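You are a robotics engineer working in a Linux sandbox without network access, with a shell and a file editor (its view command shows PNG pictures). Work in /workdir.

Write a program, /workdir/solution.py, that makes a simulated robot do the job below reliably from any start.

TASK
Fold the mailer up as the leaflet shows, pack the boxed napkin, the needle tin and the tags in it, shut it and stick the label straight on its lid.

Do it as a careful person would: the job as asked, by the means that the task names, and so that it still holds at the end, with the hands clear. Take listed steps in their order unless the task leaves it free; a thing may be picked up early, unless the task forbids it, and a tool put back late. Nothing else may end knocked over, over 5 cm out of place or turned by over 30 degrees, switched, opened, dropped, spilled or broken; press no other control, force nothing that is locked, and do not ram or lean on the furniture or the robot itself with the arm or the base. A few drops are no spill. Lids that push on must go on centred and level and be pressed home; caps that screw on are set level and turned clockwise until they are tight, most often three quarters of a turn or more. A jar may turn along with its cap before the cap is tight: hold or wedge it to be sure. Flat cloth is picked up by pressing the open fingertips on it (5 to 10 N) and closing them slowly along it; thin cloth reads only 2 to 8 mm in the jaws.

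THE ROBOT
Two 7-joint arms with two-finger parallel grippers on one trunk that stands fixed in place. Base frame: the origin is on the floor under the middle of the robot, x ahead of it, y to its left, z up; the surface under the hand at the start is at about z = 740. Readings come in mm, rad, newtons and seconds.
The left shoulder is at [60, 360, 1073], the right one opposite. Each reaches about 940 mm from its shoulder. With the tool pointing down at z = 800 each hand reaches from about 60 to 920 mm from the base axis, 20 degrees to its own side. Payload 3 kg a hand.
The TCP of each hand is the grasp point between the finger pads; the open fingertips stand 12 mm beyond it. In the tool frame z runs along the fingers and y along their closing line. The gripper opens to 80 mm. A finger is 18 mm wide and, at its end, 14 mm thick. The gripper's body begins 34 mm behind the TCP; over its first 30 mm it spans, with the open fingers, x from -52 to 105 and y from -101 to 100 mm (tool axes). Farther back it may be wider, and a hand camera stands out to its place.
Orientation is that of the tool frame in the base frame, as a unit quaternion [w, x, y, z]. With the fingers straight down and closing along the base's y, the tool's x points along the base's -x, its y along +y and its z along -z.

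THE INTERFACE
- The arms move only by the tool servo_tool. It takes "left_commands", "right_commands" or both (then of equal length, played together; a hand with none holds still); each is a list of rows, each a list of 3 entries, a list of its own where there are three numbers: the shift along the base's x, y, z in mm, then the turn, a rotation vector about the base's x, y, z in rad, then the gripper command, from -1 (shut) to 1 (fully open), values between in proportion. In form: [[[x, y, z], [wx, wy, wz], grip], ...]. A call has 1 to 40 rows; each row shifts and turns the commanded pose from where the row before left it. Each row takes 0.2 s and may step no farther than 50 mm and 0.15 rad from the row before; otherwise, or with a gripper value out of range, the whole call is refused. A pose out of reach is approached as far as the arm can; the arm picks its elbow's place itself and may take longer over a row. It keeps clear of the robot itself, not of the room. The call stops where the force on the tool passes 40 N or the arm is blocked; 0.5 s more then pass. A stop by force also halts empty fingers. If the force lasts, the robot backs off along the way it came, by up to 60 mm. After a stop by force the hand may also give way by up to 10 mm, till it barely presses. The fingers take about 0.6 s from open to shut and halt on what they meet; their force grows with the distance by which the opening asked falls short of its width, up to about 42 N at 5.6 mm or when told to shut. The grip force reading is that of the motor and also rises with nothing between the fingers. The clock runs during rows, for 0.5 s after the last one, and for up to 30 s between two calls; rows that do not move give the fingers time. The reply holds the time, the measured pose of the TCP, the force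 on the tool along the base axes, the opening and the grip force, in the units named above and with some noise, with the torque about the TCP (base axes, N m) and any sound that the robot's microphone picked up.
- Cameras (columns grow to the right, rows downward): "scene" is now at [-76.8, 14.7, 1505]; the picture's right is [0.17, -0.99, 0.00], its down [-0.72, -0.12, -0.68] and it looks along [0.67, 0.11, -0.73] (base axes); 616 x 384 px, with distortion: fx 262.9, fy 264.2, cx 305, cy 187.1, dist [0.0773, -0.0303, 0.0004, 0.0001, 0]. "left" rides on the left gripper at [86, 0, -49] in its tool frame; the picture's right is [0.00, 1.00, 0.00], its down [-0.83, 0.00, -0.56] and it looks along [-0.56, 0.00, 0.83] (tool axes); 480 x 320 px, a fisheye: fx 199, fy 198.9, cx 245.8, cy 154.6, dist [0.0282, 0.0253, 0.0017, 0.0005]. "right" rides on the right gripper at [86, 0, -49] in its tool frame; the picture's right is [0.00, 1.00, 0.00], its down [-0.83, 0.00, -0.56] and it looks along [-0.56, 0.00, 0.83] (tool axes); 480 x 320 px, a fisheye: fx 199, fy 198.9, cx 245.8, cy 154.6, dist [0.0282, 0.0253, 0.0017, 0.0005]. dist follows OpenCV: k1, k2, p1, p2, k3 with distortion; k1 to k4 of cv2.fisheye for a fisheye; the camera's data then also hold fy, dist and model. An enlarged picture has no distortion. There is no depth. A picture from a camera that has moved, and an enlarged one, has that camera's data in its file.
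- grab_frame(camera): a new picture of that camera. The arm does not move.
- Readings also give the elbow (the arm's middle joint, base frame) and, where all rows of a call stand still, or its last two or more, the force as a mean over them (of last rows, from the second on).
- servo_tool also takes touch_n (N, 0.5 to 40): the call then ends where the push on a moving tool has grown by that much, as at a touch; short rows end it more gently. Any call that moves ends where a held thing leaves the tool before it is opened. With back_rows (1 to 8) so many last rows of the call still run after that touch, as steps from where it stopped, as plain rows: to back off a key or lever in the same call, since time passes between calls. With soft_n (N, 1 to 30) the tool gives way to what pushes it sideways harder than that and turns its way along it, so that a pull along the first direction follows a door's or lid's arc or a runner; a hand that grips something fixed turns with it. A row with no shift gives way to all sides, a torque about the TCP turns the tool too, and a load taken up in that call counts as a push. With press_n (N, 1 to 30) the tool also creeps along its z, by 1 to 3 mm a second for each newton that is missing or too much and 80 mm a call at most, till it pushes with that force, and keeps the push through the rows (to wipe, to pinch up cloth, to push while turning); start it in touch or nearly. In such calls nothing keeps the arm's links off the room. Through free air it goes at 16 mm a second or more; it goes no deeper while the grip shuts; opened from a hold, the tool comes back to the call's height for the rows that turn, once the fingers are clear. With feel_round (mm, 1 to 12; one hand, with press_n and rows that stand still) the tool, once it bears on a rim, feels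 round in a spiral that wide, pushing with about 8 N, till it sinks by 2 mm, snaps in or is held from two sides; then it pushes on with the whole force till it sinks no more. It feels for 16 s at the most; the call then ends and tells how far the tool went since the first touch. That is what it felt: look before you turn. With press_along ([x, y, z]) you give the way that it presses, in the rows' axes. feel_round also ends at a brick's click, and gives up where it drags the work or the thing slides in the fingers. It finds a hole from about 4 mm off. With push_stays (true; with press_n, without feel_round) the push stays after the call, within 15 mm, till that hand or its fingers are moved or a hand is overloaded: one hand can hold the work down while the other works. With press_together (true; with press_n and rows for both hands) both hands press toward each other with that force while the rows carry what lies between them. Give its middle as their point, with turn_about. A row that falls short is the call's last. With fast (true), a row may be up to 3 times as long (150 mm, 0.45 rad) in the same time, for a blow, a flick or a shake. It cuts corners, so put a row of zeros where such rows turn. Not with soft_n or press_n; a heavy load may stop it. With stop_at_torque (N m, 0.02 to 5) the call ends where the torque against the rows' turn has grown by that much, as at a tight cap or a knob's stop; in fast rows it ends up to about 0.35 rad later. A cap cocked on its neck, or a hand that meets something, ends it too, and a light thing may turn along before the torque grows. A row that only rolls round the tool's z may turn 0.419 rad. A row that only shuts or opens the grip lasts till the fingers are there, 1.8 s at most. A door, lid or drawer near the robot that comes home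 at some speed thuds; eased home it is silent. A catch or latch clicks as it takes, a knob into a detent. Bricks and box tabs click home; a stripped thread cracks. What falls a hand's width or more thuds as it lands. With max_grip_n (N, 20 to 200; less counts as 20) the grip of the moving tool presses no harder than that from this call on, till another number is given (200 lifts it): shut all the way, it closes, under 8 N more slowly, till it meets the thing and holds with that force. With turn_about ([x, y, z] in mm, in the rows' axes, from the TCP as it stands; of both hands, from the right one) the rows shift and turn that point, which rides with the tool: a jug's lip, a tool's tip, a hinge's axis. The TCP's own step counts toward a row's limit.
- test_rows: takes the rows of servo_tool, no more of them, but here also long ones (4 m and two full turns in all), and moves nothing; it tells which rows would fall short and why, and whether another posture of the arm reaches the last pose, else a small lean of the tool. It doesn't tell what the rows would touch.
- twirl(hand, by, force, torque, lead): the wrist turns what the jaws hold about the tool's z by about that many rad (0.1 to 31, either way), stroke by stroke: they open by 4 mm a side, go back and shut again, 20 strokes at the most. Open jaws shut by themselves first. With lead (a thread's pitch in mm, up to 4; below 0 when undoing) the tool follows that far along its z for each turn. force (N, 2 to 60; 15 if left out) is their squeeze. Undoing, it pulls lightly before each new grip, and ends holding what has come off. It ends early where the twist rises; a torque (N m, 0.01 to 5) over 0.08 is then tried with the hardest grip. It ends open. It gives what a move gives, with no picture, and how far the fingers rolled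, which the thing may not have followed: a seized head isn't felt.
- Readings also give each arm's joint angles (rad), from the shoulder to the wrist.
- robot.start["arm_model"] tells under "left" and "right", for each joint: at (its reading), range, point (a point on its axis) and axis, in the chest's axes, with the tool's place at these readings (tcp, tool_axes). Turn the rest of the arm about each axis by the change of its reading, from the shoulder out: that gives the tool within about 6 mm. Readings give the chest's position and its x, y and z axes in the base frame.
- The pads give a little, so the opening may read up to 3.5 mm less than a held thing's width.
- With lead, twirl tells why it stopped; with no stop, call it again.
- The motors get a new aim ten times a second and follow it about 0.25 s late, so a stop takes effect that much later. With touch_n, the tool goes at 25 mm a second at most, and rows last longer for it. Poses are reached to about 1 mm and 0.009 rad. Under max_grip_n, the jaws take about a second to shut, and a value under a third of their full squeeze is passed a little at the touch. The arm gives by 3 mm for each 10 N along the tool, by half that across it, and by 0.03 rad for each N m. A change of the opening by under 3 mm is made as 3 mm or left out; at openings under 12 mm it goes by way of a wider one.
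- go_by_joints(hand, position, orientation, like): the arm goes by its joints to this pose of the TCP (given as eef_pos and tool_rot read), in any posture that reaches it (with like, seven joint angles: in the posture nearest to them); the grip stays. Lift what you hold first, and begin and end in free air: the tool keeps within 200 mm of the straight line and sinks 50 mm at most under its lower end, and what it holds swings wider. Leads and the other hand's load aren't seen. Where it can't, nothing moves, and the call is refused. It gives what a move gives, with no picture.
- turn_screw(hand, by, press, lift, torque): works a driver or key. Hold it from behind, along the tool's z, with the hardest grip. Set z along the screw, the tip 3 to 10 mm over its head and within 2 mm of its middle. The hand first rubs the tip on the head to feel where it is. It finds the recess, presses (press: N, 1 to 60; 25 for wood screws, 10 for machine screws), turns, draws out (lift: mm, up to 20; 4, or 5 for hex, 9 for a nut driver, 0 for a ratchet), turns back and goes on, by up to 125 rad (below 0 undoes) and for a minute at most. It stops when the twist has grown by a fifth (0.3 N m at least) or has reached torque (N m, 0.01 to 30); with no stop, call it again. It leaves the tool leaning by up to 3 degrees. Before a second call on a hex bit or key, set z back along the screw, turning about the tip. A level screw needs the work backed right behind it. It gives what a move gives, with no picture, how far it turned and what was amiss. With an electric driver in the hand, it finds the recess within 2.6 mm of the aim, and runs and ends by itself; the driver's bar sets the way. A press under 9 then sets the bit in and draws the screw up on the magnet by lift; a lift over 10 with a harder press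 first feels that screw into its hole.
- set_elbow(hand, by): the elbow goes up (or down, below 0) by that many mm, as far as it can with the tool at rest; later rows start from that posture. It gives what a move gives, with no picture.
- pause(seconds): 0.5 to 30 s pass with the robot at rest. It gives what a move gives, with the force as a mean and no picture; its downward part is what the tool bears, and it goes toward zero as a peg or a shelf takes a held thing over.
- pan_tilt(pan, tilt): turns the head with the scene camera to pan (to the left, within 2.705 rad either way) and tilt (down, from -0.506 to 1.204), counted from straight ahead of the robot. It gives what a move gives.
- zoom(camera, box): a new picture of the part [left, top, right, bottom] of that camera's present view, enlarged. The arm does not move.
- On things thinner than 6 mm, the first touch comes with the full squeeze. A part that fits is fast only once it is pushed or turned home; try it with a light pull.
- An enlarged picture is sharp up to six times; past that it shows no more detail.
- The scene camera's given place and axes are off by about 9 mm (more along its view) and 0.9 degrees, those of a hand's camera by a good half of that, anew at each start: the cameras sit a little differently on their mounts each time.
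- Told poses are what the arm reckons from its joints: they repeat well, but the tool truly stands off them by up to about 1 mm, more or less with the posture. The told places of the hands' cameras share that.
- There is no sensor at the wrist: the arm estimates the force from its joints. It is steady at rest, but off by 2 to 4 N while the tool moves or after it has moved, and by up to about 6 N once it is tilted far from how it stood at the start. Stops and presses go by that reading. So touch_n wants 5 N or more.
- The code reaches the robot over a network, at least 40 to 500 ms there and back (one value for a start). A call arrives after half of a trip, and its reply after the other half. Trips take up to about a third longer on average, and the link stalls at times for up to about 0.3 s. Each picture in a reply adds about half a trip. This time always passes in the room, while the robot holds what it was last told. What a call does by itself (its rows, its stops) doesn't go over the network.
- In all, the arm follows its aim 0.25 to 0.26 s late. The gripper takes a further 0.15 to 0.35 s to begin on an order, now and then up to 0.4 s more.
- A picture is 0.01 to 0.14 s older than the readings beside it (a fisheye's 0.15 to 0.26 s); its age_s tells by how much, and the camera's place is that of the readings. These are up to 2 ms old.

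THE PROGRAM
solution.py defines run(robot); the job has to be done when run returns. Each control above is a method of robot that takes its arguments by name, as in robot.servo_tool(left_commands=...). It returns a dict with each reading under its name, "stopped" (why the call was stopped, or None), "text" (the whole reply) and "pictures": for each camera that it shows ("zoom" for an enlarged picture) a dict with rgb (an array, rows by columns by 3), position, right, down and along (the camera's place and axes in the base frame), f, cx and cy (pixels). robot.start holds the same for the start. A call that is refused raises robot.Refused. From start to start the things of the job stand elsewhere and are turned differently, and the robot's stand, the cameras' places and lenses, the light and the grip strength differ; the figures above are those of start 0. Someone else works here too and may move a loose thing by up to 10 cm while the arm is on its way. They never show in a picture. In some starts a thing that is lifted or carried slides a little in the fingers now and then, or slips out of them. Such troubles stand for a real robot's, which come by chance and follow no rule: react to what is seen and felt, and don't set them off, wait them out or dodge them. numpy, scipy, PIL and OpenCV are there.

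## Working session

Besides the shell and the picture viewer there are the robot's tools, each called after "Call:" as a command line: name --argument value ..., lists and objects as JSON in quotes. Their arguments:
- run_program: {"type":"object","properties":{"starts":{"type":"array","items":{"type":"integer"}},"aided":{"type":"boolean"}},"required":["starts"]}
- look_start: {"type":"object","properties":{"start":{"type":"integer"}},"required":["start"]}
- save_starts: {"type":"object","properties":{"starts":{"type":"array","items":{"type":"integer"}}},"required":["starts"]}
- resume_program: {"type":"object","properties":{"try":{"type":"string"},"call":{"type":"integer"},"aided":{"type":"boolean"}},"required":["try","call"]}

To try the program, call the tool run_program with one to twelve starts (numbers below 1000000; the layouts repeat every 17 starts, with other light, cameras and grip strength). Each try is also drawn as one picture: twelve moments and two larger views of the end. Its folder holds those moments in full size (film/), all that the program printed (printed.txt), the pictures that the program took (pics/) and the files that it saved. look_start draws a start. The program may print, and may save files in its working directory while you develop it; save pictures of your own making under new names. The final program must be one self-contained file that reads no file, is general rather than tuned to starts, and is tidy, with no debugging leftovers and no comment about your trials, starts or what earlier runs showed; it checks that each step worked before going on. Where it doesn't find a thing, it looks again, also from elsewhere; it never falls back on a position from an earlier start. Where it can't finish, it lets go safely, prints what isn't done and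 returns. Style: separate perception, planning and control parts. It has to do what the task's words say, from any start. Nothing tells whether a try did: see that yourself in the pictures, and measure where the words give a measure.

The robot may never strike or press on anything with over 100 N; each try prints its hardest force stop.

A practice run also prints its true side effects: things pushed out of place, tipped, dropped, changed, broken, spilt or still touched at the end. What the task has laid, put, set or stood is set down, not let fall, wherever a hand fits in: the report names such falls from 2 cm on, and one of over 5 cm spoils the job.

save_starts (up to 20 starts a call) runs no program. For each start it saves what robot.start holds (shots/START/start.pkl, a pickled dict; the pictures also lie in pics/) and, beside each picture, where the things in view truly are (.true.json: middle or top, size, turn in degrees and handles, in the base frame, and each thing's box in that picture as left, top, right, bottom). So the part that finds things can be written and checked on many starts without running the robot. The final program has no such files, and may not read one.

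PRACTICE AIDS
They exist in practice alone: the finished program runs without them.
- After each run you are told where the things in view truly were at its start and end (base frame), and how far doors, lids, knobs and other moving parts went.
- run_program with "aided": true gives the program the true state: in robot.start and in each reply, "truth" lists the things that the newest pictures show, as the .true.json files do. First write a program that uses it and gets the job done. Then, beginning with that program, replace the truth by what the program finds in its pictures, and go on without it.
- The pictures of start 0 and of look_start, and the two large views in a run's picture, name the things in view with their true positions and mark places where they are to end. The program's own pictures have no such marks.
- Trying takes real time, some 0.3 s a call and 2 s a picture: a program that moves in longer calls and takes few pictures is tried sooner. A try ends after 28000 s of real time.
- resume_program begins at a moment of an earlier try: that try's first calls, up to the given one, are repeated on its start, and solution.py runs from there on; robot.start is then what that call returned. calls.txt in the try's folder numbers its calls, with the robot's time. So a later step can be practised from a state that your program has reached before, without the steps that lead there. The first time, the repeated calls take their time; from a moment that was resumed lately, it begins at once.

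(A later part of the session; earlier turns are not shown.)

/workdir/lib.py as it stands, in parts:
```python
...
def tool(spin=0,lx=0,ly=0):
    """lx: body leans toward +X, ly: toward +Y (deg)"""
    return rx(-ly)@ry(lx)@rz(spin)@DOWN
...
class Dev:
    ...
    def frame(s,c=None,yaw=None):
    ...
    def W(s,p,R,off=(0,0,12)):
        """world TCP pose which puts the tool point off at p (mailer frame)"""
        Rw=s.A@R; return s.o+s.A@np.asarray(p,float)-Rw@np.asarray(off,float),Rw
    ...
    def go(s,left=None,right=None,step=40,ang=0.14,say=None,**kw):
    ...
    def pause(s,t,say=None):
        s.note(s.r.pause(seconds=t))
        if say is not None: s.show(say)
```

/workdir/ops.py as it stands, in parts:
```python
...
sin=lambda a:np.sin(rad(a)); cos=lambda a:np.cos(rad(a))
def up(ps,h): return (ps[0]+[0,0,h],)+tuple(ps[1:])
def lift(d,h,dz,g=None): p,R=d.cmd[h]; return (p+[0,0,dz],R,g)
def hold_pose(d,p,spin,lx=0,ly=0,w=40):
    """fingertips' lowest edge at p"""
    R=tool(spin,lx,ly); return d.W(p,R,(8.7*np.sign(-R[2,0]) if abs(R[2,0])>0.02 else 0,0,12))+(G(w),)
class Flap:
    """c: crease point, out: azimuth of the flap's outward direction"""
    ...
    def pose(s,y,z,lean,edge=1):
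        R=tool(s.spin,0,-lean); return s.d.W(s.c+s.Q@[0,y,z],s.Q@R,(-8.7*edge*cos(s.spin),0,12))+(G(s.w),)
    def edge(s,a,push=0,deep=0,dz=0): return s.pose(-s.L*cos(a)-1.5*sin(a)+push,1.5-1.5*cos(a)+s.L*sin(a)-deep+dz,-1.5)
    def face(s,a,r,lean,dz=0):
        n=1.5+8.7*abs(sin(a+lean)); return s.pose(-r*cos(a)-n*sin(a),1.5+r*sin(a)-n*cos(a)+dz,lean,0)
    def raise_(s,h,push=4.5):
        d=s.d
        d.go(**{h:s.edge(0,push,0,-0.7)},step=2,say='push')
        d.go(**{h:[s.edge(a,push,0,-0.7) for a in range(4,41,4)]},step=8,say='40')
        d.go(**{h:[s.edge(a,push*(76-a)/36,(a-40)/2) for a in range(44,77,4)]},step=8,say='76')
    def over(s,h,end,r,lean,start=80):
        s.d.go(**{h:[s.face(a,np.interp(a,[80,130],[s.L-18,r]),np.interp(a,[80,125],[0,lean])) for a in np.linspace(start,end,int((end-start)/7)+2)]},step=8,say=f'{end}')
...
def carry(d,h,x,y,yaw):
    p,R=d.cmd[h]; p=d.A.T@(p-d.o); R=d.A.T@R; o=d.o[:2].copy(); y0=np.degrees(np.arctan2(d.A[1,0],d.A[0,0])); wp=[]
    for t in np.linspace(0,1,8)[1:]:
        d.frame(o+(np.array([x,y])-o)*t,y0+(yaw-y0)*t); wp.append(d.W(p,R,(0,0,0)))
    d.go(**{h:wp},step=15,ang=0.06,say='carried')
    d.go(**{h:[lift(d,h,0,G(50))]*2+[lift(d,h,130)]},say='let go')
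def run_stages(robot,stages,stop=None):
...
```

Call:
run_program --starts '[13]' --aided true

```text
start 13: the program ran to its end; ended at 44 s after 16 calls; force stops 0; side effects: none; picture: runs/039_start13/film.png
truly, at the start (base frame, mm): mailer middle [556.0, 215.0, 741.0], turned -70.0 degrees; boxed napkin middle [547.0, -271.0, 754.0], turned -108.0 degrees; mailer inside top [559.0, 216.0, 743.0], turned -70.0 degrees; needle tin middle [488.0, -198.0, 754.0], turned -115.0 degrees; tags middle [455.0, -288.0, 754.0], turned -106.0 degrees; label middle [636.0, -304.0, 821.0], turned -110.0 degrees; label feeder middle [679.0, -319.0, 783.0], turned -110.0 degrees; mailer back wall middle [635.0, 243.0, 741.0], turned to -0.0 degrees (shut 90.0, open 0.0); order board middle [589.0, -286.0, 743.0], turned -110.0 degrees; mailer right outer wall middle [596.0, 101.0, 741.0], turned to -0.0 degrees (shut 90.0, open 0.0); mailer front wall middle [477.0, 186.0, 741.0], turned to 0.0 degrees (shut 90.0, open 0.0); mailer right back ear middle [669.0, 141.0, 741.0], turned to 0.0 degrees (shut 90.0, open 0.0); mailer right front ear middle [514.0, 86.0, 741.0], turned to -0.0 degrees (shut 90.0, open 0.0); mailer right wall top middle [608.0, 67.0, 741.0], turned to -0.0 degrees (shut 90.0, open 0.0); mailer right inner wall middle [620.0, 34.0, 741.0], turned to -0.0 degrees (shut 90.0, open 0.0); mailer left outer wall middle [515.0, 329.0, 741.0], turned to -0.0 degrees (shut 90.0, open 0.0)
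truly, at the end (base frame, mm): mailer middle [503.0, 209.0, 742.0], turned -90.0 degrees; boxed napkin middle [547.0, -271.0, 754.0], turned -108.0 degrees; mailer inside top [507.0, 209.0, 743.0], turned -90.0 degrees; needle tin middle [488.0, -198.0, 754.0], turned -115.0 degrees; tags middle [455.0, -288.0, 754.0], turned -106.0 degrees; label middle [636.0, -304.0, 821.0], turned -110.0 degrees; mailer left inner wall middle [502.0, 381.0, 772.0], turned to 65.4 degrees (shut 90.0, open 0.0); mailer back wall middle [587.0, 209.0, 741.0], turned to -0.0 degrees (shut 90.0, open 0.0); mailer right back ear middle [586.0, 101.0, 742.0], turned to 0.1 degrees (shut 90.0, open 0.0); mailer left wall top middle [502.0, 365.0, 742.0], turned to 1.4 degrees (shut 90.0, open 0.0); mailer right outer wall middle [503.0, 88.0, 742.0], turned to 0.1 degrees (shut 90.0, open 0.0); mailer lid middle [669.0, 209.0, 742.0], turned to 0.0 degrees (shut 90.0, open 0.0); mailer left outer wall middle [502.0, 330.0, 742.0], turned to 0.8 degrees (shut 90.0, open 0.0); mailer right lid wing middle [669.0, 108.0, 742.0], turned to 0.1 degrees (shut 90.0, open 0.0); mailer right wall top middle [503.0, 52.0, 742.0], turned to 0.0 degrees (shut 90.0, open 0.0); mailer left front ear middle [420.0, 316.0, 742.0], turned to 0.0 degrees (shut 90.0, open 0.0)
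truly, parts that move: mailer back wall turns from 90 (shut) to 0 (open) degrees: -0 at the start, -0 to -0 on the way, -0 at the end; mailer right outer wall turns from 90 (shut) to 0 (open) degrees: -0 at the start, -0 to 0.1 on the way, 0.1 at the end; mailer front wall turns from 90 (shut) to 0 (open) degrees: 0 at the start, 0 to 0.1 on the way, 0 at the end; mailer right back ear turns from 90 (shut) to 0 (open) degrees: 0 at the start, 0 to 0.1 on the way, 0.1 at the end; mailer right front ear turns from 90 (shut) to 0 (open) degrees: -0 at the start, -0 to -0 on the way, 0 at the end; mailer right wall top turns from 90 (shut) to 0 (open) degrees: -0 at the start, -0 to -0 on the way, 0 at the end; mailer right inner wall turns from 90 (shut) to 0 (open) degrees: -0 at the start, -0 to -0 on the way, -0 at the end; mailer left outer wall turns from 90 (shut) to 0 (open) degrees: -0 at the start, -0 to 2.3 on the way, 0.8 at the end
down     t=8 | l lag(1,1,1) F(0,0,3) w44 | r lag(-1,0,8) F(0,-3,13) w49 |  M(0,1,1) y-70 t0
push     t=10 | l lag(-2,-1,1) F(-10,-1,2) w44 |  M(2,1,1) y-70 t0
40       t=12 | l lag(-1,0,2) F(-8,1,5) w44 | lI=26 lT=15 M(2,1,1) y-70 t0
76       t=15 | l lag(1,0,1) F(-1,-1,1) w44 | lI=66 lT=10 M(2,1,1) y-70 t0
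125      t=18 | l lag(1,-1,0) F(-2,1,2) w44 | lI=116 lO=2 lT=11 M(2,1,1) y-70 t0
back     t=24 | l lag(1,0,0) F(0,0,-2) w44 | lI=65 M(2,1,1) y-70 t0
straddle t=28 | l lag(2,-1,1) F(1,0,-1) w80 | lI=65 M(2,1,1) y-70 t0
pinch    t=32 | l lag(2,-1,0) F(2,-2,0) w3 | lI=83 lO=2 lT=4 M(1,1,1) y-70 t0
free     t=35 | r lag(0,0,1) F(-1,0,0) w49 | lI=84 lO=2 lT=4 M(1,1,2) y-70 t0
== mark handle t=36.5 lI=84 lO=2 lT=4 M(1,1,2) y-70 t0
carried  t=39 | l lag(1,0,0) F(1,0,0) w3 | lI=84 lO=2 lT=4 M(0,3,2) y-90 t0
let go   t=41 | l lag(2,0,1) F(1,0,1) w50 | lI=65 M(1,3,2) y-90 t0
== mark carry t=42.8 lI=65 M(1,3,2) y-90 t0
  snap : lI=65 M(1,3,2) y-90 t0
```

```bash
cd /workdir && tail -3 runs/039_start13/calls.txt
cat >> ops.py <<'EOF'
def wings(d):
    d.frame(); H=hold_pose(d,[-45,175,3],-90,-25,0,40); f=Flap(d,(77,175),0,56,2)
    d.go(left=[up(H,130),up(H,12)],right=[f.edge(0,-8,0,130),f.edge(0,-8,0,12)])
    d.go(left=up(H,-7),right=f.edge(0,-5,0,-0.7),step=2,say='down')
    f.raise_('right'); f.over('right',170,38,25); d.go(right=f.face(175,38,25,-8),step=2,say='press')
    f=Flap(d,(-77,175),180,56,2)
    d.go(left=[lift(d,'left',15),f.edge(0,-8,0,60),f.edge(0,-8,0,12)]); d.go(left=f.edge(0,-5,0,-0.7),step=2,say='down')
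    f.raise_('left'); f.over('left',170,38,25); d.pause(12,'held')
    g=Flap(d,(77,175),0,56,2)
    d.go(left=[f.face(a,40,25) for a in (150,130,110,90,75)],right=[g.face(a,40,25) for a in (150,130,110,90,75)],step=10)
    d.go(left=lift(d,'left',90),right=lift(d,'right',90),say='free')
def front(d):
    d.frame(); H=hold_pose(d,[0,35,3],-180,0,25,50); f=Flap(d,(0,-51.5),-90,65,44)
    d.go(left=[d.W([-60,100,150],tool(-135)),up(H,130),up(H,12)],right=[d.W([150,-60,150],tool(45)),f.edge(0,-8,0,130),f.edge(0,-8,0,12)])
    d.go(left=up(H,-8),right=f.edge(0,-5,0,-0.7),step=2,say='down')
    f.raise_('right',6); f.over('right',168,36,25); d.go(right=f.face(172,32,25,-8),step=2,say='press')
    d.go(left=[lift(d,'left',15),lift(d,'left',110)])
def back(d):
    d.frame(); f=Flap(d,(0,51.5),90,224.5,44)
    d.go(left=[f.edge(0,-8,0,110),f.edge(0,-8,0,12)]); d.go(left=f.edge(0,-5,0,-0.7),step=2,say='down')
    d.go(left=f.edge(0,3.5,0,-0.7),step=2,say='push')
    d.go(left=[f.edge(a,3.5,0,-0.7) for a in range(3,37,3)],step=12,say='36')
    P=lambda R,e:f.pose(-R*cos(e),R*sin(e),-1.5)
    d.go(left=[P(np.interp(e,[0,15,36],[200,216,221]),e) for e in range(33,14,-3)],step=12,say='15')
    d.go(left=[P(np.interp(e,[0,15,36],[200,216,221]),e) for e in range(12,2,-3)],step=12,say='3')
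    d.go(left=P(150,3),step=8,say='R150')
    for e in (20,35,50,60):
        d.go(left=P(150-e*0.4,e),step=8,say=f'e{e}')
EOF
cat > solution.py <<'EOF'
import sys; sys.path.insert(0,'/workdir')
from ops import *
def run(robot):
    run_stages(robot,[('handle',handle),('carry',lambda d:carry(d,'left',500,210,-90)),('wings',wings),('front',front),('back',back)])
EOF
```

```text
14 41.3 s servo_tool
15 42.8 s pause
16 43.1 s zoom
```

Call:
resume_program --try "039_start13" --call 15 --aided true

```text
start 13: the program ran to its end; ended at 58 s after 7 calls; force stops 0; side effects: mailer lid is still touched; mailer right dust is still touched; picture: runs/040_start13/film.png
truly, at the start (base frame, mm): mailer middle [556.0, 215.0, 741.0], turned -70.0 degrees; boxed napkin middle [547.0, -271.0, 754.0], turned -108.0 degrees; mailer inside top [559.0, 216.0, 743.0], turned -70.0 degrees; needle tin middle [488.0, -198.0, 754.0], turned -115.0 degrees; tags middle [455.0, -288.0, 754.0], turned -106.0 degrees; label middle [636.0, -304.0, 821.0], turned -110.0 degrees; label feeder middle [679.0, -319.0, 783.0], turned -110.0 degrees; mailer back wall middle [635.0, 243.0, 741.0], turned to -0.0 degrees (shut 90.0, open 0.0); order board middle [589.0, -286.0, 743.0], turned -110.0 degrees; mailer right outer wall middle [596.0, 101.0, 741.0], turned to -0.0 degrees (shut 90.0, open 0.0); mailer front wall middle [477.0, 186.0, 741.0], turned to 0.0 degrees (shut 90.0, open 0.0); mailer right back ear middle [669.0, 141.0, 741.0], turned to 0.0 degrees (shut 90.0, open 0.0); mailer right front ear middle [514.0, 86.0, 741.0], turned to -0.0 degrees (shut 90.0, open 0.0); mailer right wall top middle [608.0, 67.0, 741.0], turned to -0.0 degrees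 (shut 90.0, open 0.0); mailer right inner wall middle [620.0, 34.0, 741.0], turned to -0.0 degrees (shut 90.0, open 0.0); mailer left outer wall middle [515.0, 329.0, 741.0], turned to -0.0 degrees (shut 90.0, open 0.0)
truly, at the end (base frame, mm): mailer middle [505.0, 209.0, 742.0], turned -89.0 degrees; boxed napkin middle [547.0, -271.0, 754.0], turned -108.0 degrees; mailer inside top [509.0, 209.0, 743.0], turned -89.0 degrees; needle tin middle [488.0, -198.0, 754.0], turned -115.0 degrees; tags middle [455.0, -288.0, 754.0], turned -106.0 degrees; label middle [636.0, -304.0, 821.0], turned -110.0 degrees; mailer lid middle [671.0, 211.0, 741.0], turned to 0.0 degrees (shut 90.0, open 0.0); mailer right lid wing middle [672.0, 127.0, 764.0], turned to 71.9 degrees (shut 90.0, open 0.0); mailer left lid wing middle [669.0, 312.0, 741.0], turned to 0.1 degrees (shut 90.0, open 0.0); mailer tuck flap middle [750.0, 212.0, 741.0], turned to 0.3 degrees (shut 90.0, open 0.0); mailer back wall middle [589.0, 210.0, 741.0], turned to -0.0 degrees (shut 90.0, open 0.0); mailer right back ear middle [588.0, 103.0, 742.0], turned to 0.2 degrees (shut 90.0, open 0.0); mailer left back ear middle [586.0, 318.0, 742.0], turned to 0.1 degrees (shut 90.0, open 0.0); mailer right outer wall middle [506.0, 88.0, 742.0], turned to 0.0 degrees (shut 90.0, open 0.0); mailer left outer wall middle [503.0, 330.0, 742.0], turned to 0.7 degrees (shut 90.0, open 0.0); mailer right wall top middle [507.0, 52.0, 742.0], turned to 0.0 degrees (shut 90.0, open 0.0)
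truly, parts that move: mailer back wall turns from 90 (shut) to 0 (open) degrees: -0 at the start, -0 to -0 on the way, -0 at the end; mailer right outer wall turns from 90 (shut) to 0 (open) degrees: -0 at the start, -0 to 0.1 on the way, 0 at the end; mailer front wall turns from 90 (shut) to 0 (open) degrees: 0 at the start, 0 to 0.1 on the way, 0 at the end; mailer right back ear turns from 90 (shut) to 0 (open) degrees: 0 at the start, 0 to 0.2 on the way, 0.2 at the end; mailer right front ear turns from 90 (shut) to 0 (open) degrees: -0 at the start, -0 to -0 on the way, 0 at the end; mailer right wall top turns from 90 (shut) to 0 (open) degrees: -0 at the start, -0 to -0 on the way, 0 at the end; mailer right inner wall turns from 90 (shut) to 0 (open) degrees: -0 at the start, -0 to -0 on the way, 0 at the end; mailer left outer wall turns from 90 (shut) to 0 (open) degrees: -0 at the start, -0 to 2.3 on the way, 0.7 at the end
down     t=50 | l lag(2,0,7) F(3,-8,17) w41 | r lag(-1,-1,1) F(-1,0,1) w2 |  M(0,0,2) y-90 t0
push     t=52 | r lag(3,1,1) F(7,1,0) w2 |  M(-1,1,2) y-90 t0
40       t=54 | r lag(3,1,1) F(3,0,2) w2 | rW=40 M(-1,1,2) y-90 t0
76       t=57 | r lag(0,2,16) F(8,-9,26) w2 | rW=72 M(0,2,2) y-89 t0
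BLOCKED  t=57 | l lag(-1,2,7) F(1,-1,13) w41 | r lag(0,2,16) F(8,-9,26) w2 | rW=72 M(0,2,2) y-89 t0
  snap : rW=72 M(0,2,2) y-89 t0
```

```bash
cd /workdir && python3 - <<'EOF'
s=open('ops.py').read()
a=s.index('    def raise_'); b=s.index('    def over')
s=s[:a]+'''    def ring(s,a,dr): return s.pose(-(s.L+dr)*cos(a),(s.L+dr)*sin(a),-1.5)
    def raise_(s,h,push=4.5):
        d=s.d
        d.go(**{h:s.edge(0,push,0,-0.7)},step=2,say='push')
        d.go(**{h:[s.edge(a,push,0,-0.7) for a in range(5,51,5)]},step=8,say='50')
        d.go(**{h:[s.ring(a,dr) for a,dr in ((50,8),(35,8),(20,8),(5,6))]},step=15,say='rest')
        d.go(**{h:[s.edge(a,2.5*(80-a)/55,18) for a in range(25,77,5)]},step=8,say='75')
'''+s[b:]
a=s.index("    d.go(left=[P(np.interp(e,[0,15,36]")
s=s[:a]+'''    d.go(left=[f.edge(a,3.5,0,0.3) for a in range(33,-1,-3)],step=12,say='0')
    d.go(left=P(212,0.2),step=1.5,say='R212')
    d.go(left=[P(190,1),P(150,3)],step=6,say='R150')
    for e in (20,35,50,60):
        d.go(left=P(150-e*0.4,e),step=8,say=f'e{e}')
'''
open('ops.py','w').write(s)
EOF
```

```text
(no output)
```

Call:
resume_program --try "039_start13" --call 15 --aided true

```text
start 13: the program ran to its end; ended at 115 s after 24 calls; force stops 1, the hardest at 40 N; side effects: mailer is still touched; picture: runs/041_start13/film.png
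truly, at the start (base frame, mm): mailer middle [556.0, 215.0, 741.0], turned -70.0 degrees; boxed napkin middle [547.0, -271.0, 754.0], turned -108.0 degrees; mailer inside top [559.0, 216.0, 743.0], turned -70.0 degrees; needle tin middle [488.0, -198.0, 754.0], turned -115.0 degrees; tags middle [455.0, -288.0, 754.0], turned -106.0 degrees; label middle [636.0, -304.0, 821.0], turned -110.0 degrees; label feeder middle [679.0, -319.0, 783.0], turned -110.0 degrees; mailer back wall middle [635.0, 243.0, 741.0], turned to -0.0 degrees (shut 90.0, open 0.0); order board middle [589.0, -286.0, 743.0], turned -110.0 degrees; mailer right outer wall middle [596.0, 101.0, 741.0], turned to -0.0 degrees (shut 90.0, open 0.0); mailer front wall middle [477.0, 186.0, 741.0], turned to 0.0 degrees (shut 90.0, open 0.0); mailer right back ear middle [669.0, 141.0, 741.0], turned to 0.0 degrees (shut 90.0, open 0.0); mailer right front ear middle [514.0, 86.0, 741.0], turned to -0.0 degrees (shut 90.0, open 0.0); mailer right wall top middle [608.0, 67.0, 741.0], turned to -0.0 degrees (shut 90.0, open 0.0); mailer right inner wall middle [620.0, 34.0, 741.0], turned to -0.0 degrees (shut 90.0, open 0.0); mailer left outer wall middle [515.0, 329.0, 741.0], turned to -0.0 degrees (shut 90.0, open 0.0)
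truly, at the end (base frame, mm): mailer middle [509.0, 208.0, 741.0], turned -89.0 degrees; boxed napkin middle [547.0, -271.0, 754.0], turned -108.0 degrees; mailer inside top [513.0, 208.0, 743.0], turned -89.0 degrees; mailer front wall middle [425.0, 207.0, 742.0], turned to 0.0 degrees (shut 90.0, open 0.0); mailer back wall middle [593.0, 209.0, 742.0], turned to 0.0 degrees (shut 90.0, open 0.0); mailer left front ear middle [425.0, 314.0, 742.0], turned to 0.1 degrees (shut 90.0, open 0.0); mailer right front ear middle [428.0, 99.0, 742.0], turned to 0.1 degrees (shut 90.0, open 0.0); mailer right back ear middle [593.0, 102.0, 742.0], turned to 0.2 degrees (shut 90.0, open 0.0); mailer left back ear middle [590.0, 317.0, 742.0], turned to 0.2 degrees (shut 90.0, open 0.0); mailer right outer wall middle [511.0, 87.0, 742.0], turned to 0.0 degrees (shut 90.0, open 0.0); mailer left outer wall middle [507.0, 329.0, 742.0], turned to 0.3 degrees (shut 90.0, open 0.0); mailer lid middle [676.0, 210.0, 742.0], turned to -0.0 degrees (shut 90.0, open 0.0); mailer right lid wing middle [676.0, 139.0, 765.0], turned to 103.7 degrees (shut 90.0, open 0.0); mailer left lid wing middle [674.0, 283.0, 765.0], turned to 101.3 degrees (shut 90.0, open 0.0); mailer right wall top middle [511.0, 51.0, 742.0], turned to 0.0 degrees (shut 90.0, open 0.0); mailer left wall top middle [507.0, 365.0, 742.0], turned to 1.2 degrees (shut 90.0, open 0.0)
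truly, parts that move: mailer back wall turns from 90 (shut) to 0 (open) degrees: -0 at the start, -0 to -0 on the way, 0 at the end; mailer right outer wall turns from 90 (shut) to 0 (open) degrees: -0 at the start, -0 to 0.1 on the way, 0 at the end; mailer front wall turns from 90 (shut) to 0 (open) degrees: 0 at the start, 0 to 0 on the way, 0 at the end; mailer right back ear turns from 90 (shut) to 0 (open) degrees: 0 at the start, 0 to 0.2 on the way, 0.2 at the end; mailer right front ear turns from 90 (shut) to 0 (open) degrees: -0 at the start, -0 to 0.1 on the way, 0.1 at the end; mailer right wall top turns from 90 (shut) to 0 (open) degrees: -0 at the start, -0 to -0 on the way, 0 at the end; mailer right inner wall turns from 90 (shut) to 0 (open) degrees: -0 at the start, -0 to -0 on the way, 0 at the end; mailer left outer wall turns from 90 (shut) to 0 (open) degrees: -0 at the start, -0 to 0.8 on the way, 0.3 at the end
down     t=50 | l lag(2,1,7) F(2,-8,16) w42 | r lag(0,-1,1) F(-2,0,2) w2 |  M(0,0,2) y-90 t0
push     t=52 | r lag(3,1,1) F(6,1,3) w2 |  M(0,1,2) y-90 t0
50       t=54 | r lag(2,1,2) F(2,0,2) w2 | rW=50 M(-1,1,2) y-90 t0
rest     t=57 | r lag(0,0,1) F(-2,1,0) w2 | rW=21 M(-1,1,2) y-90 t0
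75       t=60 | r lag(0,0,1) F(0,1,2) w2 | rW=74 M(0,1,2) y-89 t0
170      t=64 | r lag(0,0,2) F(-2,-1,2) w2 | rW=166 M(0,1,2) y-89 t0
press    t=66 | r lag(1,0,9) F(3,-6,15) w2 | rW=172 M(0,1,2) y-89 t0
down     t=71 | l lag(1,0,1) F(1,0,3) w2 | lI=65 rW=172 M(-1,2,2) y-89 t0
push     t=72 | l lag(-6,1,1) F(-13,1,3) w2 | lI=65 rW=172 M(1,3,2) y-89 t0
50       t=75 | l lag(-1,0,2) F(-3,0,2) w2 | lI=65 lW=55 rW=172 M(3,3,2) y-89 t0
rest     t=78 | l lag(1,0,1) F(0,1,0) w2 | lI=65 lW=24 rW=172 M(2,3,2) y-89 t0
75       t=81 | l lag(0,-1,1) F(-2,1,2) w2 | lI=65 lW=77 rW=172 M(2,3,2) y-89 t0
170      t=85 | l lag(1,-1,1) F(0,-2,2) w2 | lW=169 rW=172 M(2,3,2) y-89 t0
held     t=98 | l lag(1,-1,1) F(0,-2,2) w2 | r lag(2,2,9) F(2,-1,14) w2 | lW=169 rW=172 M(2,3,2) y-89 t0
free     t=102 | l lag(1,0,0) F(0,1,0) w2 | r lag(0,0,0) F(-2,1,0) w2 | lI=65 lW=101 rW=104 M(1,3,2) y-89 t0
== mark wings t=103.8 lI=65 lW=101 rW=104 M(1,3,2) y-89 t0
down     t=111 | l lag(1,0,8) F(0,-9,20) w50 | r lag(0,0,1) F(-1,0,1) w44 | rW=104 M(0,0,1) y-89 t0
    ! ['stopped in row 6 (left hand): the force on the tool passed its limit at 40 N (the readings are from after the stop); the commanded pose is now the measured one']
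push     t=113 | r lag(0,0,0) F(-1,1,1) w44 | rW=104 M(0,3,1) y-89 t0
ABORT    t=113 | l lag(1,3,8) F(2,-3,4) w50 | r lag(0,0,0) F(-1,1,1) w44 | rW=104 M(0,3,1) y-89 t0
  snap : lW=101 rW=104 M(0,3,1) y-89 t0
```

```bash
cd /workdir && ls && cat lib.py
```

```text
__pycache__
geo.py
layouts.py
lib.py
model.py
ops.py
pics
place1.py
runs
sheet.py
shots
show.sh
solution.py
start0
state
view
import numpy as np, cv2, json, os, pickle
from scipy.spatial.transform import Rotation as Rot
np.set_printoptions(precision=1,suppress=True,linewidth=200)
rad=np.radians
def R_of(q): return Rot.from_quat([q[1],q[2],q[3],q[0]]).as_matrix()
def rx(d): return Rot.from_euler('x',d,degrees=True).as_matrix()
def ry(d): return Rot.from_euler('y',d,degrees=True).as_matrix()
def rz(d): return Rot.from_euler('z',d,degrees=True).as_matrix()
def project(c,P):
    d=np.asarray(P,float)-c['position']
    x,y,z=d@c['right'],d@c['down'],d@c['along']
    fy=c.get('fy',c['f'])
    if c.get('model')=='fisheye':
        r=np.hypot(x,y); th=np.arctan2(r,z); k=c['dist']
        td=th*(1+k[0]*th**2+k[1]*th**4+k[2]*th**6+k[3]*th**8); s=td/np.maximum(r,1e-9)
        a,b=x*s,y*s
    else:
        a,b=x/z,y/z
        if c.get('model')=='radial':
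            k1,k2,p1,p2,k3=c['dist']; r2=a*a+b*b; m=1+k1*r2+k2*r2**2+k3*r2**3
            a,b=a*m+2*p1*a*b+p2*(r2+2*a*a), b*m+p1*(r2+2*b*b)+2*p2*a*b
    return np.stack([c['f']*a+c['cx'],fy*b+c['cy']],-1)
def I(v): return '('+','.join('%d'%round(x) for x in v)+')'
def G(w): return w/40-1
# tool in mailer frame. spin 0: camera on the -Y side, fingers close along X.
DOWN=np.array([[0,-1,0],[-1,0,0],[0,0,-1.]])
def tool(spin=0,lx=0,ly=0):
    """lx: body leans toward +X, ly: toward +Y (deg)"""
    return rx(-ly)@ry(lx)@rz(spin)@DOWN
SHORT={'mailer front wall':'F','mailer back wall':'B','mailer lid':'Lid','mailer tuck flap':'Tuck'}
for s in ('left','right'):
    for a,b in (('outer wall','O'),('wall top','T'),('inner wall','I'),('front ear','fe'),('back ear','be'),('lid wing','W')):
        SHORT[f'mailer {s} {a}']=s[0]+b
PIV={'F':(0,-51.5),'B':(0,51.5),'Lid':(0,116.5),'Tuck':(0,216.4)}
for sg,k in ((-1,'l'),(1,'r')):
    for n,(x,y) in {'O':(88.2,0),'T':(153.4,0),'I':(160.2,0),'fe':(85,-84.7),'be':(85,84.7),'W':(76.8,165)}.items(): PIV[k+n]=(sg*x,y)
class Dev:
    def __init__(s,robot):
        s.r=robot; s.st=robot.start; s.T={}; s.cam={}
        s.cmd={}; s.grip={}
        s.note(s.st)
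        for h in ('left','right'):
            s.cmd[h]=s.meas(h); w=s.st[h+'_grip_width']; s.grip[h]=1.0 if w>78 else (-1.0 if w<5 else G(w))
        s.o=np.zeros(3); s.A=np.eye(3); s.n=0; s.strict=True; s.stage=None
        if s.st['time']>0 and os.path.exists(s.key()): s.cmd,s.grip,s.o,s.A,s.T,s.stage=pickle.load(open(s.key(),'rb'))
    def key(s): return '/workdir/state/%.0f_%.0f_%.0f.pkl'%(s.st['time'],*[np.sum(s.st[h+'_eef_pos'])/3 for h in ('left','right')])
    def mark(s,name):
        s.pause(0.5); s.stage=name; pickle.dump((s.cmd,s.grip,s.o,s.A,s.T,name),open(s.key(),'wb')); print('== mark',name,'t=%.1f'%s.st['time'],s.angles())
    def note(s,r):
        if 'left_eef_pos' in r: s.st=r
        for k,v in r.get('pictures',{}).items(): s.cam[k]=v
        s.fresh=[]
        for t in r.get('truth') or []: s.T[t['name']]=t; s.fresh.append(t['name'])
        return r
    def frame(s,c=None,yaw=None):
        if c is None:
            m=s.T['mailer']; c=m['centre']; yaw=m['yaw']
            src=[(0,0)];dst=[c[:2]]
            for n in s.fresh:
                k=SHORT.get(n)
                if k in PIV and (k in ('F','B','lO','rO') or all(abs(s.T[x].get('now',0))<1 for x in s.fresh)): src.append(PIV[k]); dst.append(s.T[n]['pivot'][:2])
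            if len(src)>3:
                a=np.array(src,float)@[1,1j]; b=np.array(dst,float)@[1,1j]; q=np.sum(np.conj(a-a.mean())*(b-b.mean()))+np.exp(1j*rad(yaw))*3000; q/=abs(q)
                o=b.mean()-q*a.mean(); c=[o.real,o.imag]; yaw=np.degrees(np.angle(q))
            s.fr=(np.array(c),round(yaw,2))
        s.o=np.array([c[0],c[1],740.]); s.A=rz(yaw)
    def meas(s,h): return np.array(s.st[h+'_eef_pos'],float),R_of(s.st[h+'_tool_rot'])
    def W(s,p,R,off=(0,0,12)):
        """world TCP pose which puts the tool point off at p (mailer frame)"""
        Rw=s.A@R; return s.o+s.A@np.asarray(p,float)-Rw@np.asarray(off,float),Rw
    def tip(s,h,off=(0,0,12)):
        p,R=s.meas(h); return s.A.T@(p+R@np.asarray(off,float)-s.o)
    def F(s,h): return s.A.T@np.array(s.st[h+'_ft_force'])
    def rows(s,h,wps,step,ang):
        out=[]; p,R=s.cmd[h]; g=s.grip[h]; segs=[]
        for w in wps:
            p1,R1=w[0],w[1]; g1=w[2] if len(w)>2 and w[2] is not None else g
            d=p1-p; v=Rot.from_matrix(R1@R.T).as_rotvec()
            segs.append((d,v,g,g1,int(max(np.linalg.norm(d)/step,np.linalg.norm(v)/ang)-1e-6)+1))
            p,R,g=p1,R1,g1
        return segs
    def go(s,left=None,right=None,step=40,ang=0.14,say=None,**kw):
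        plan={h:s.rows(h,w if isinstance(w,list) else [w],step,ang) for h,w in (('left',left),('right',right)) if w is not None}
        nseg=max(len(v) for v in plan.values()); rows={h:[] for h in plan}
        for i in range(nseg):
            n=max(v[i][4] for v in plan.values() if i<len(v))
            for h,v in plan.items():
                if i<len(v):
                    d,w,g0,g1,_=v[i]
                    rows[h]+=[[list(d/n),list(w/n),float(g0+(g1-g0)*(k+1)/n)] for k in range(n)]
                else: rows[h]+=[[[0,0,0],[0,0,0],v[-1][3]]]*n
        N=len(next(iter(rows.values())))
        for i in range(0,N,40):
            r=s.note(s.r.servo_tool(**{h+'_commands':v[i:i+40] for h,v in rows.items()},**kw)); s.n+=1
            for h,v in rows.items():
                p,R=s.cmd[h]
                for d,w,g in v[i:i+40]: p=p+d; R=Rot.from_rotvec(w).as_matrix()@R
                s.cmd[h]=(p,R); s.grip[h]=g
            extra=[l for l in r['text'].split('\n') if not l.startswith(('time','left_','right_','chest','head pan','left joints allow','right joints allow','stops so far'))]
            if extra: print('    !',extra)
            if r['stopped'] or 'press_n' in kw or 'out of reach' in r['text']:
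                for h in rows: s.cmd[h]=s.meas(h)
            if r['stopped']: break
        if say is not None: s.show(say,list(plan))
        if s.strict and max(np.linalg.norm(s.meas(h)[0]-s.cmd[h][0]) for h in plan)>16: s.show('BLOCKED'); s.snap(); raise SystemExit
        if s.strict and ((r['stopped'] and 'touch_n' not in kw) or 'out of reach' in r['text']):
            s.show('ABORT'); s.snap(); raise SystemExit
        return r
    def show(s,say='',hands=('left','right')):
        t=f"{say:8s} t={s.st['time']:.0f}"
        for h in hands: t+=f" | {h[0]} lag{I(s.A.T@(s.meas(h)[0]-s.cmd[h][0]))} F{I(s.F(h))} w{s.st[h+'_grip_width']:.0f}"
        print(t,'|',s.angles())
    def angles(s):
        t=' '.join(f"{SHORT[n]}={s.T[n]['now']:.0f}" for n in sorted(s.fresh,key=lambda n:SHORT.get(n,'')) if n in SHORT and abs(s.T[n]['now'])>1.4)
        if 'mailer' in s.fresh:
            m=s.T['mailer']; t+=f" M{I(s.A.T@(np.array(m['centre'])-s.o))} y{m['yaw']:.0f} t{m['tilt']}"
        return t
    def snap(s,say='',at=(0,0,30),r=170,cam='scene'):
        if cam not in s.cam or cam!='scene': s.note(s.r.grab_frame(camera=cam))
        c=s.cam[cam]; P=s.o+s.A@np.asarray(at,float); u=project(c,P); k=c['f']*r/np.linalg.norm(P-c['position'])
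        H,W=c['rgb'].shape[:2]; kx=k*(1.6 if cam=='scene' else 1)
        box=[int(max(0,u[0]-kx)),int(max(0,u[1]-k)),int(min(W,u[0]+kx)),int(min(H,u[1]+k))]
        s.note(s.r.zoom(camera=cam,box=box)); print(f'  snap {say}:',s.angles())
    def look(s,cam,say=''):
        s.note(s.r.grab_frame(camera=cam)); print(f'  look {say}:',s.angles())
    def pause(s,t,say=None):
        s.note(s.r.pause(seconds=t))
        if say is not None: s.show(say)
```

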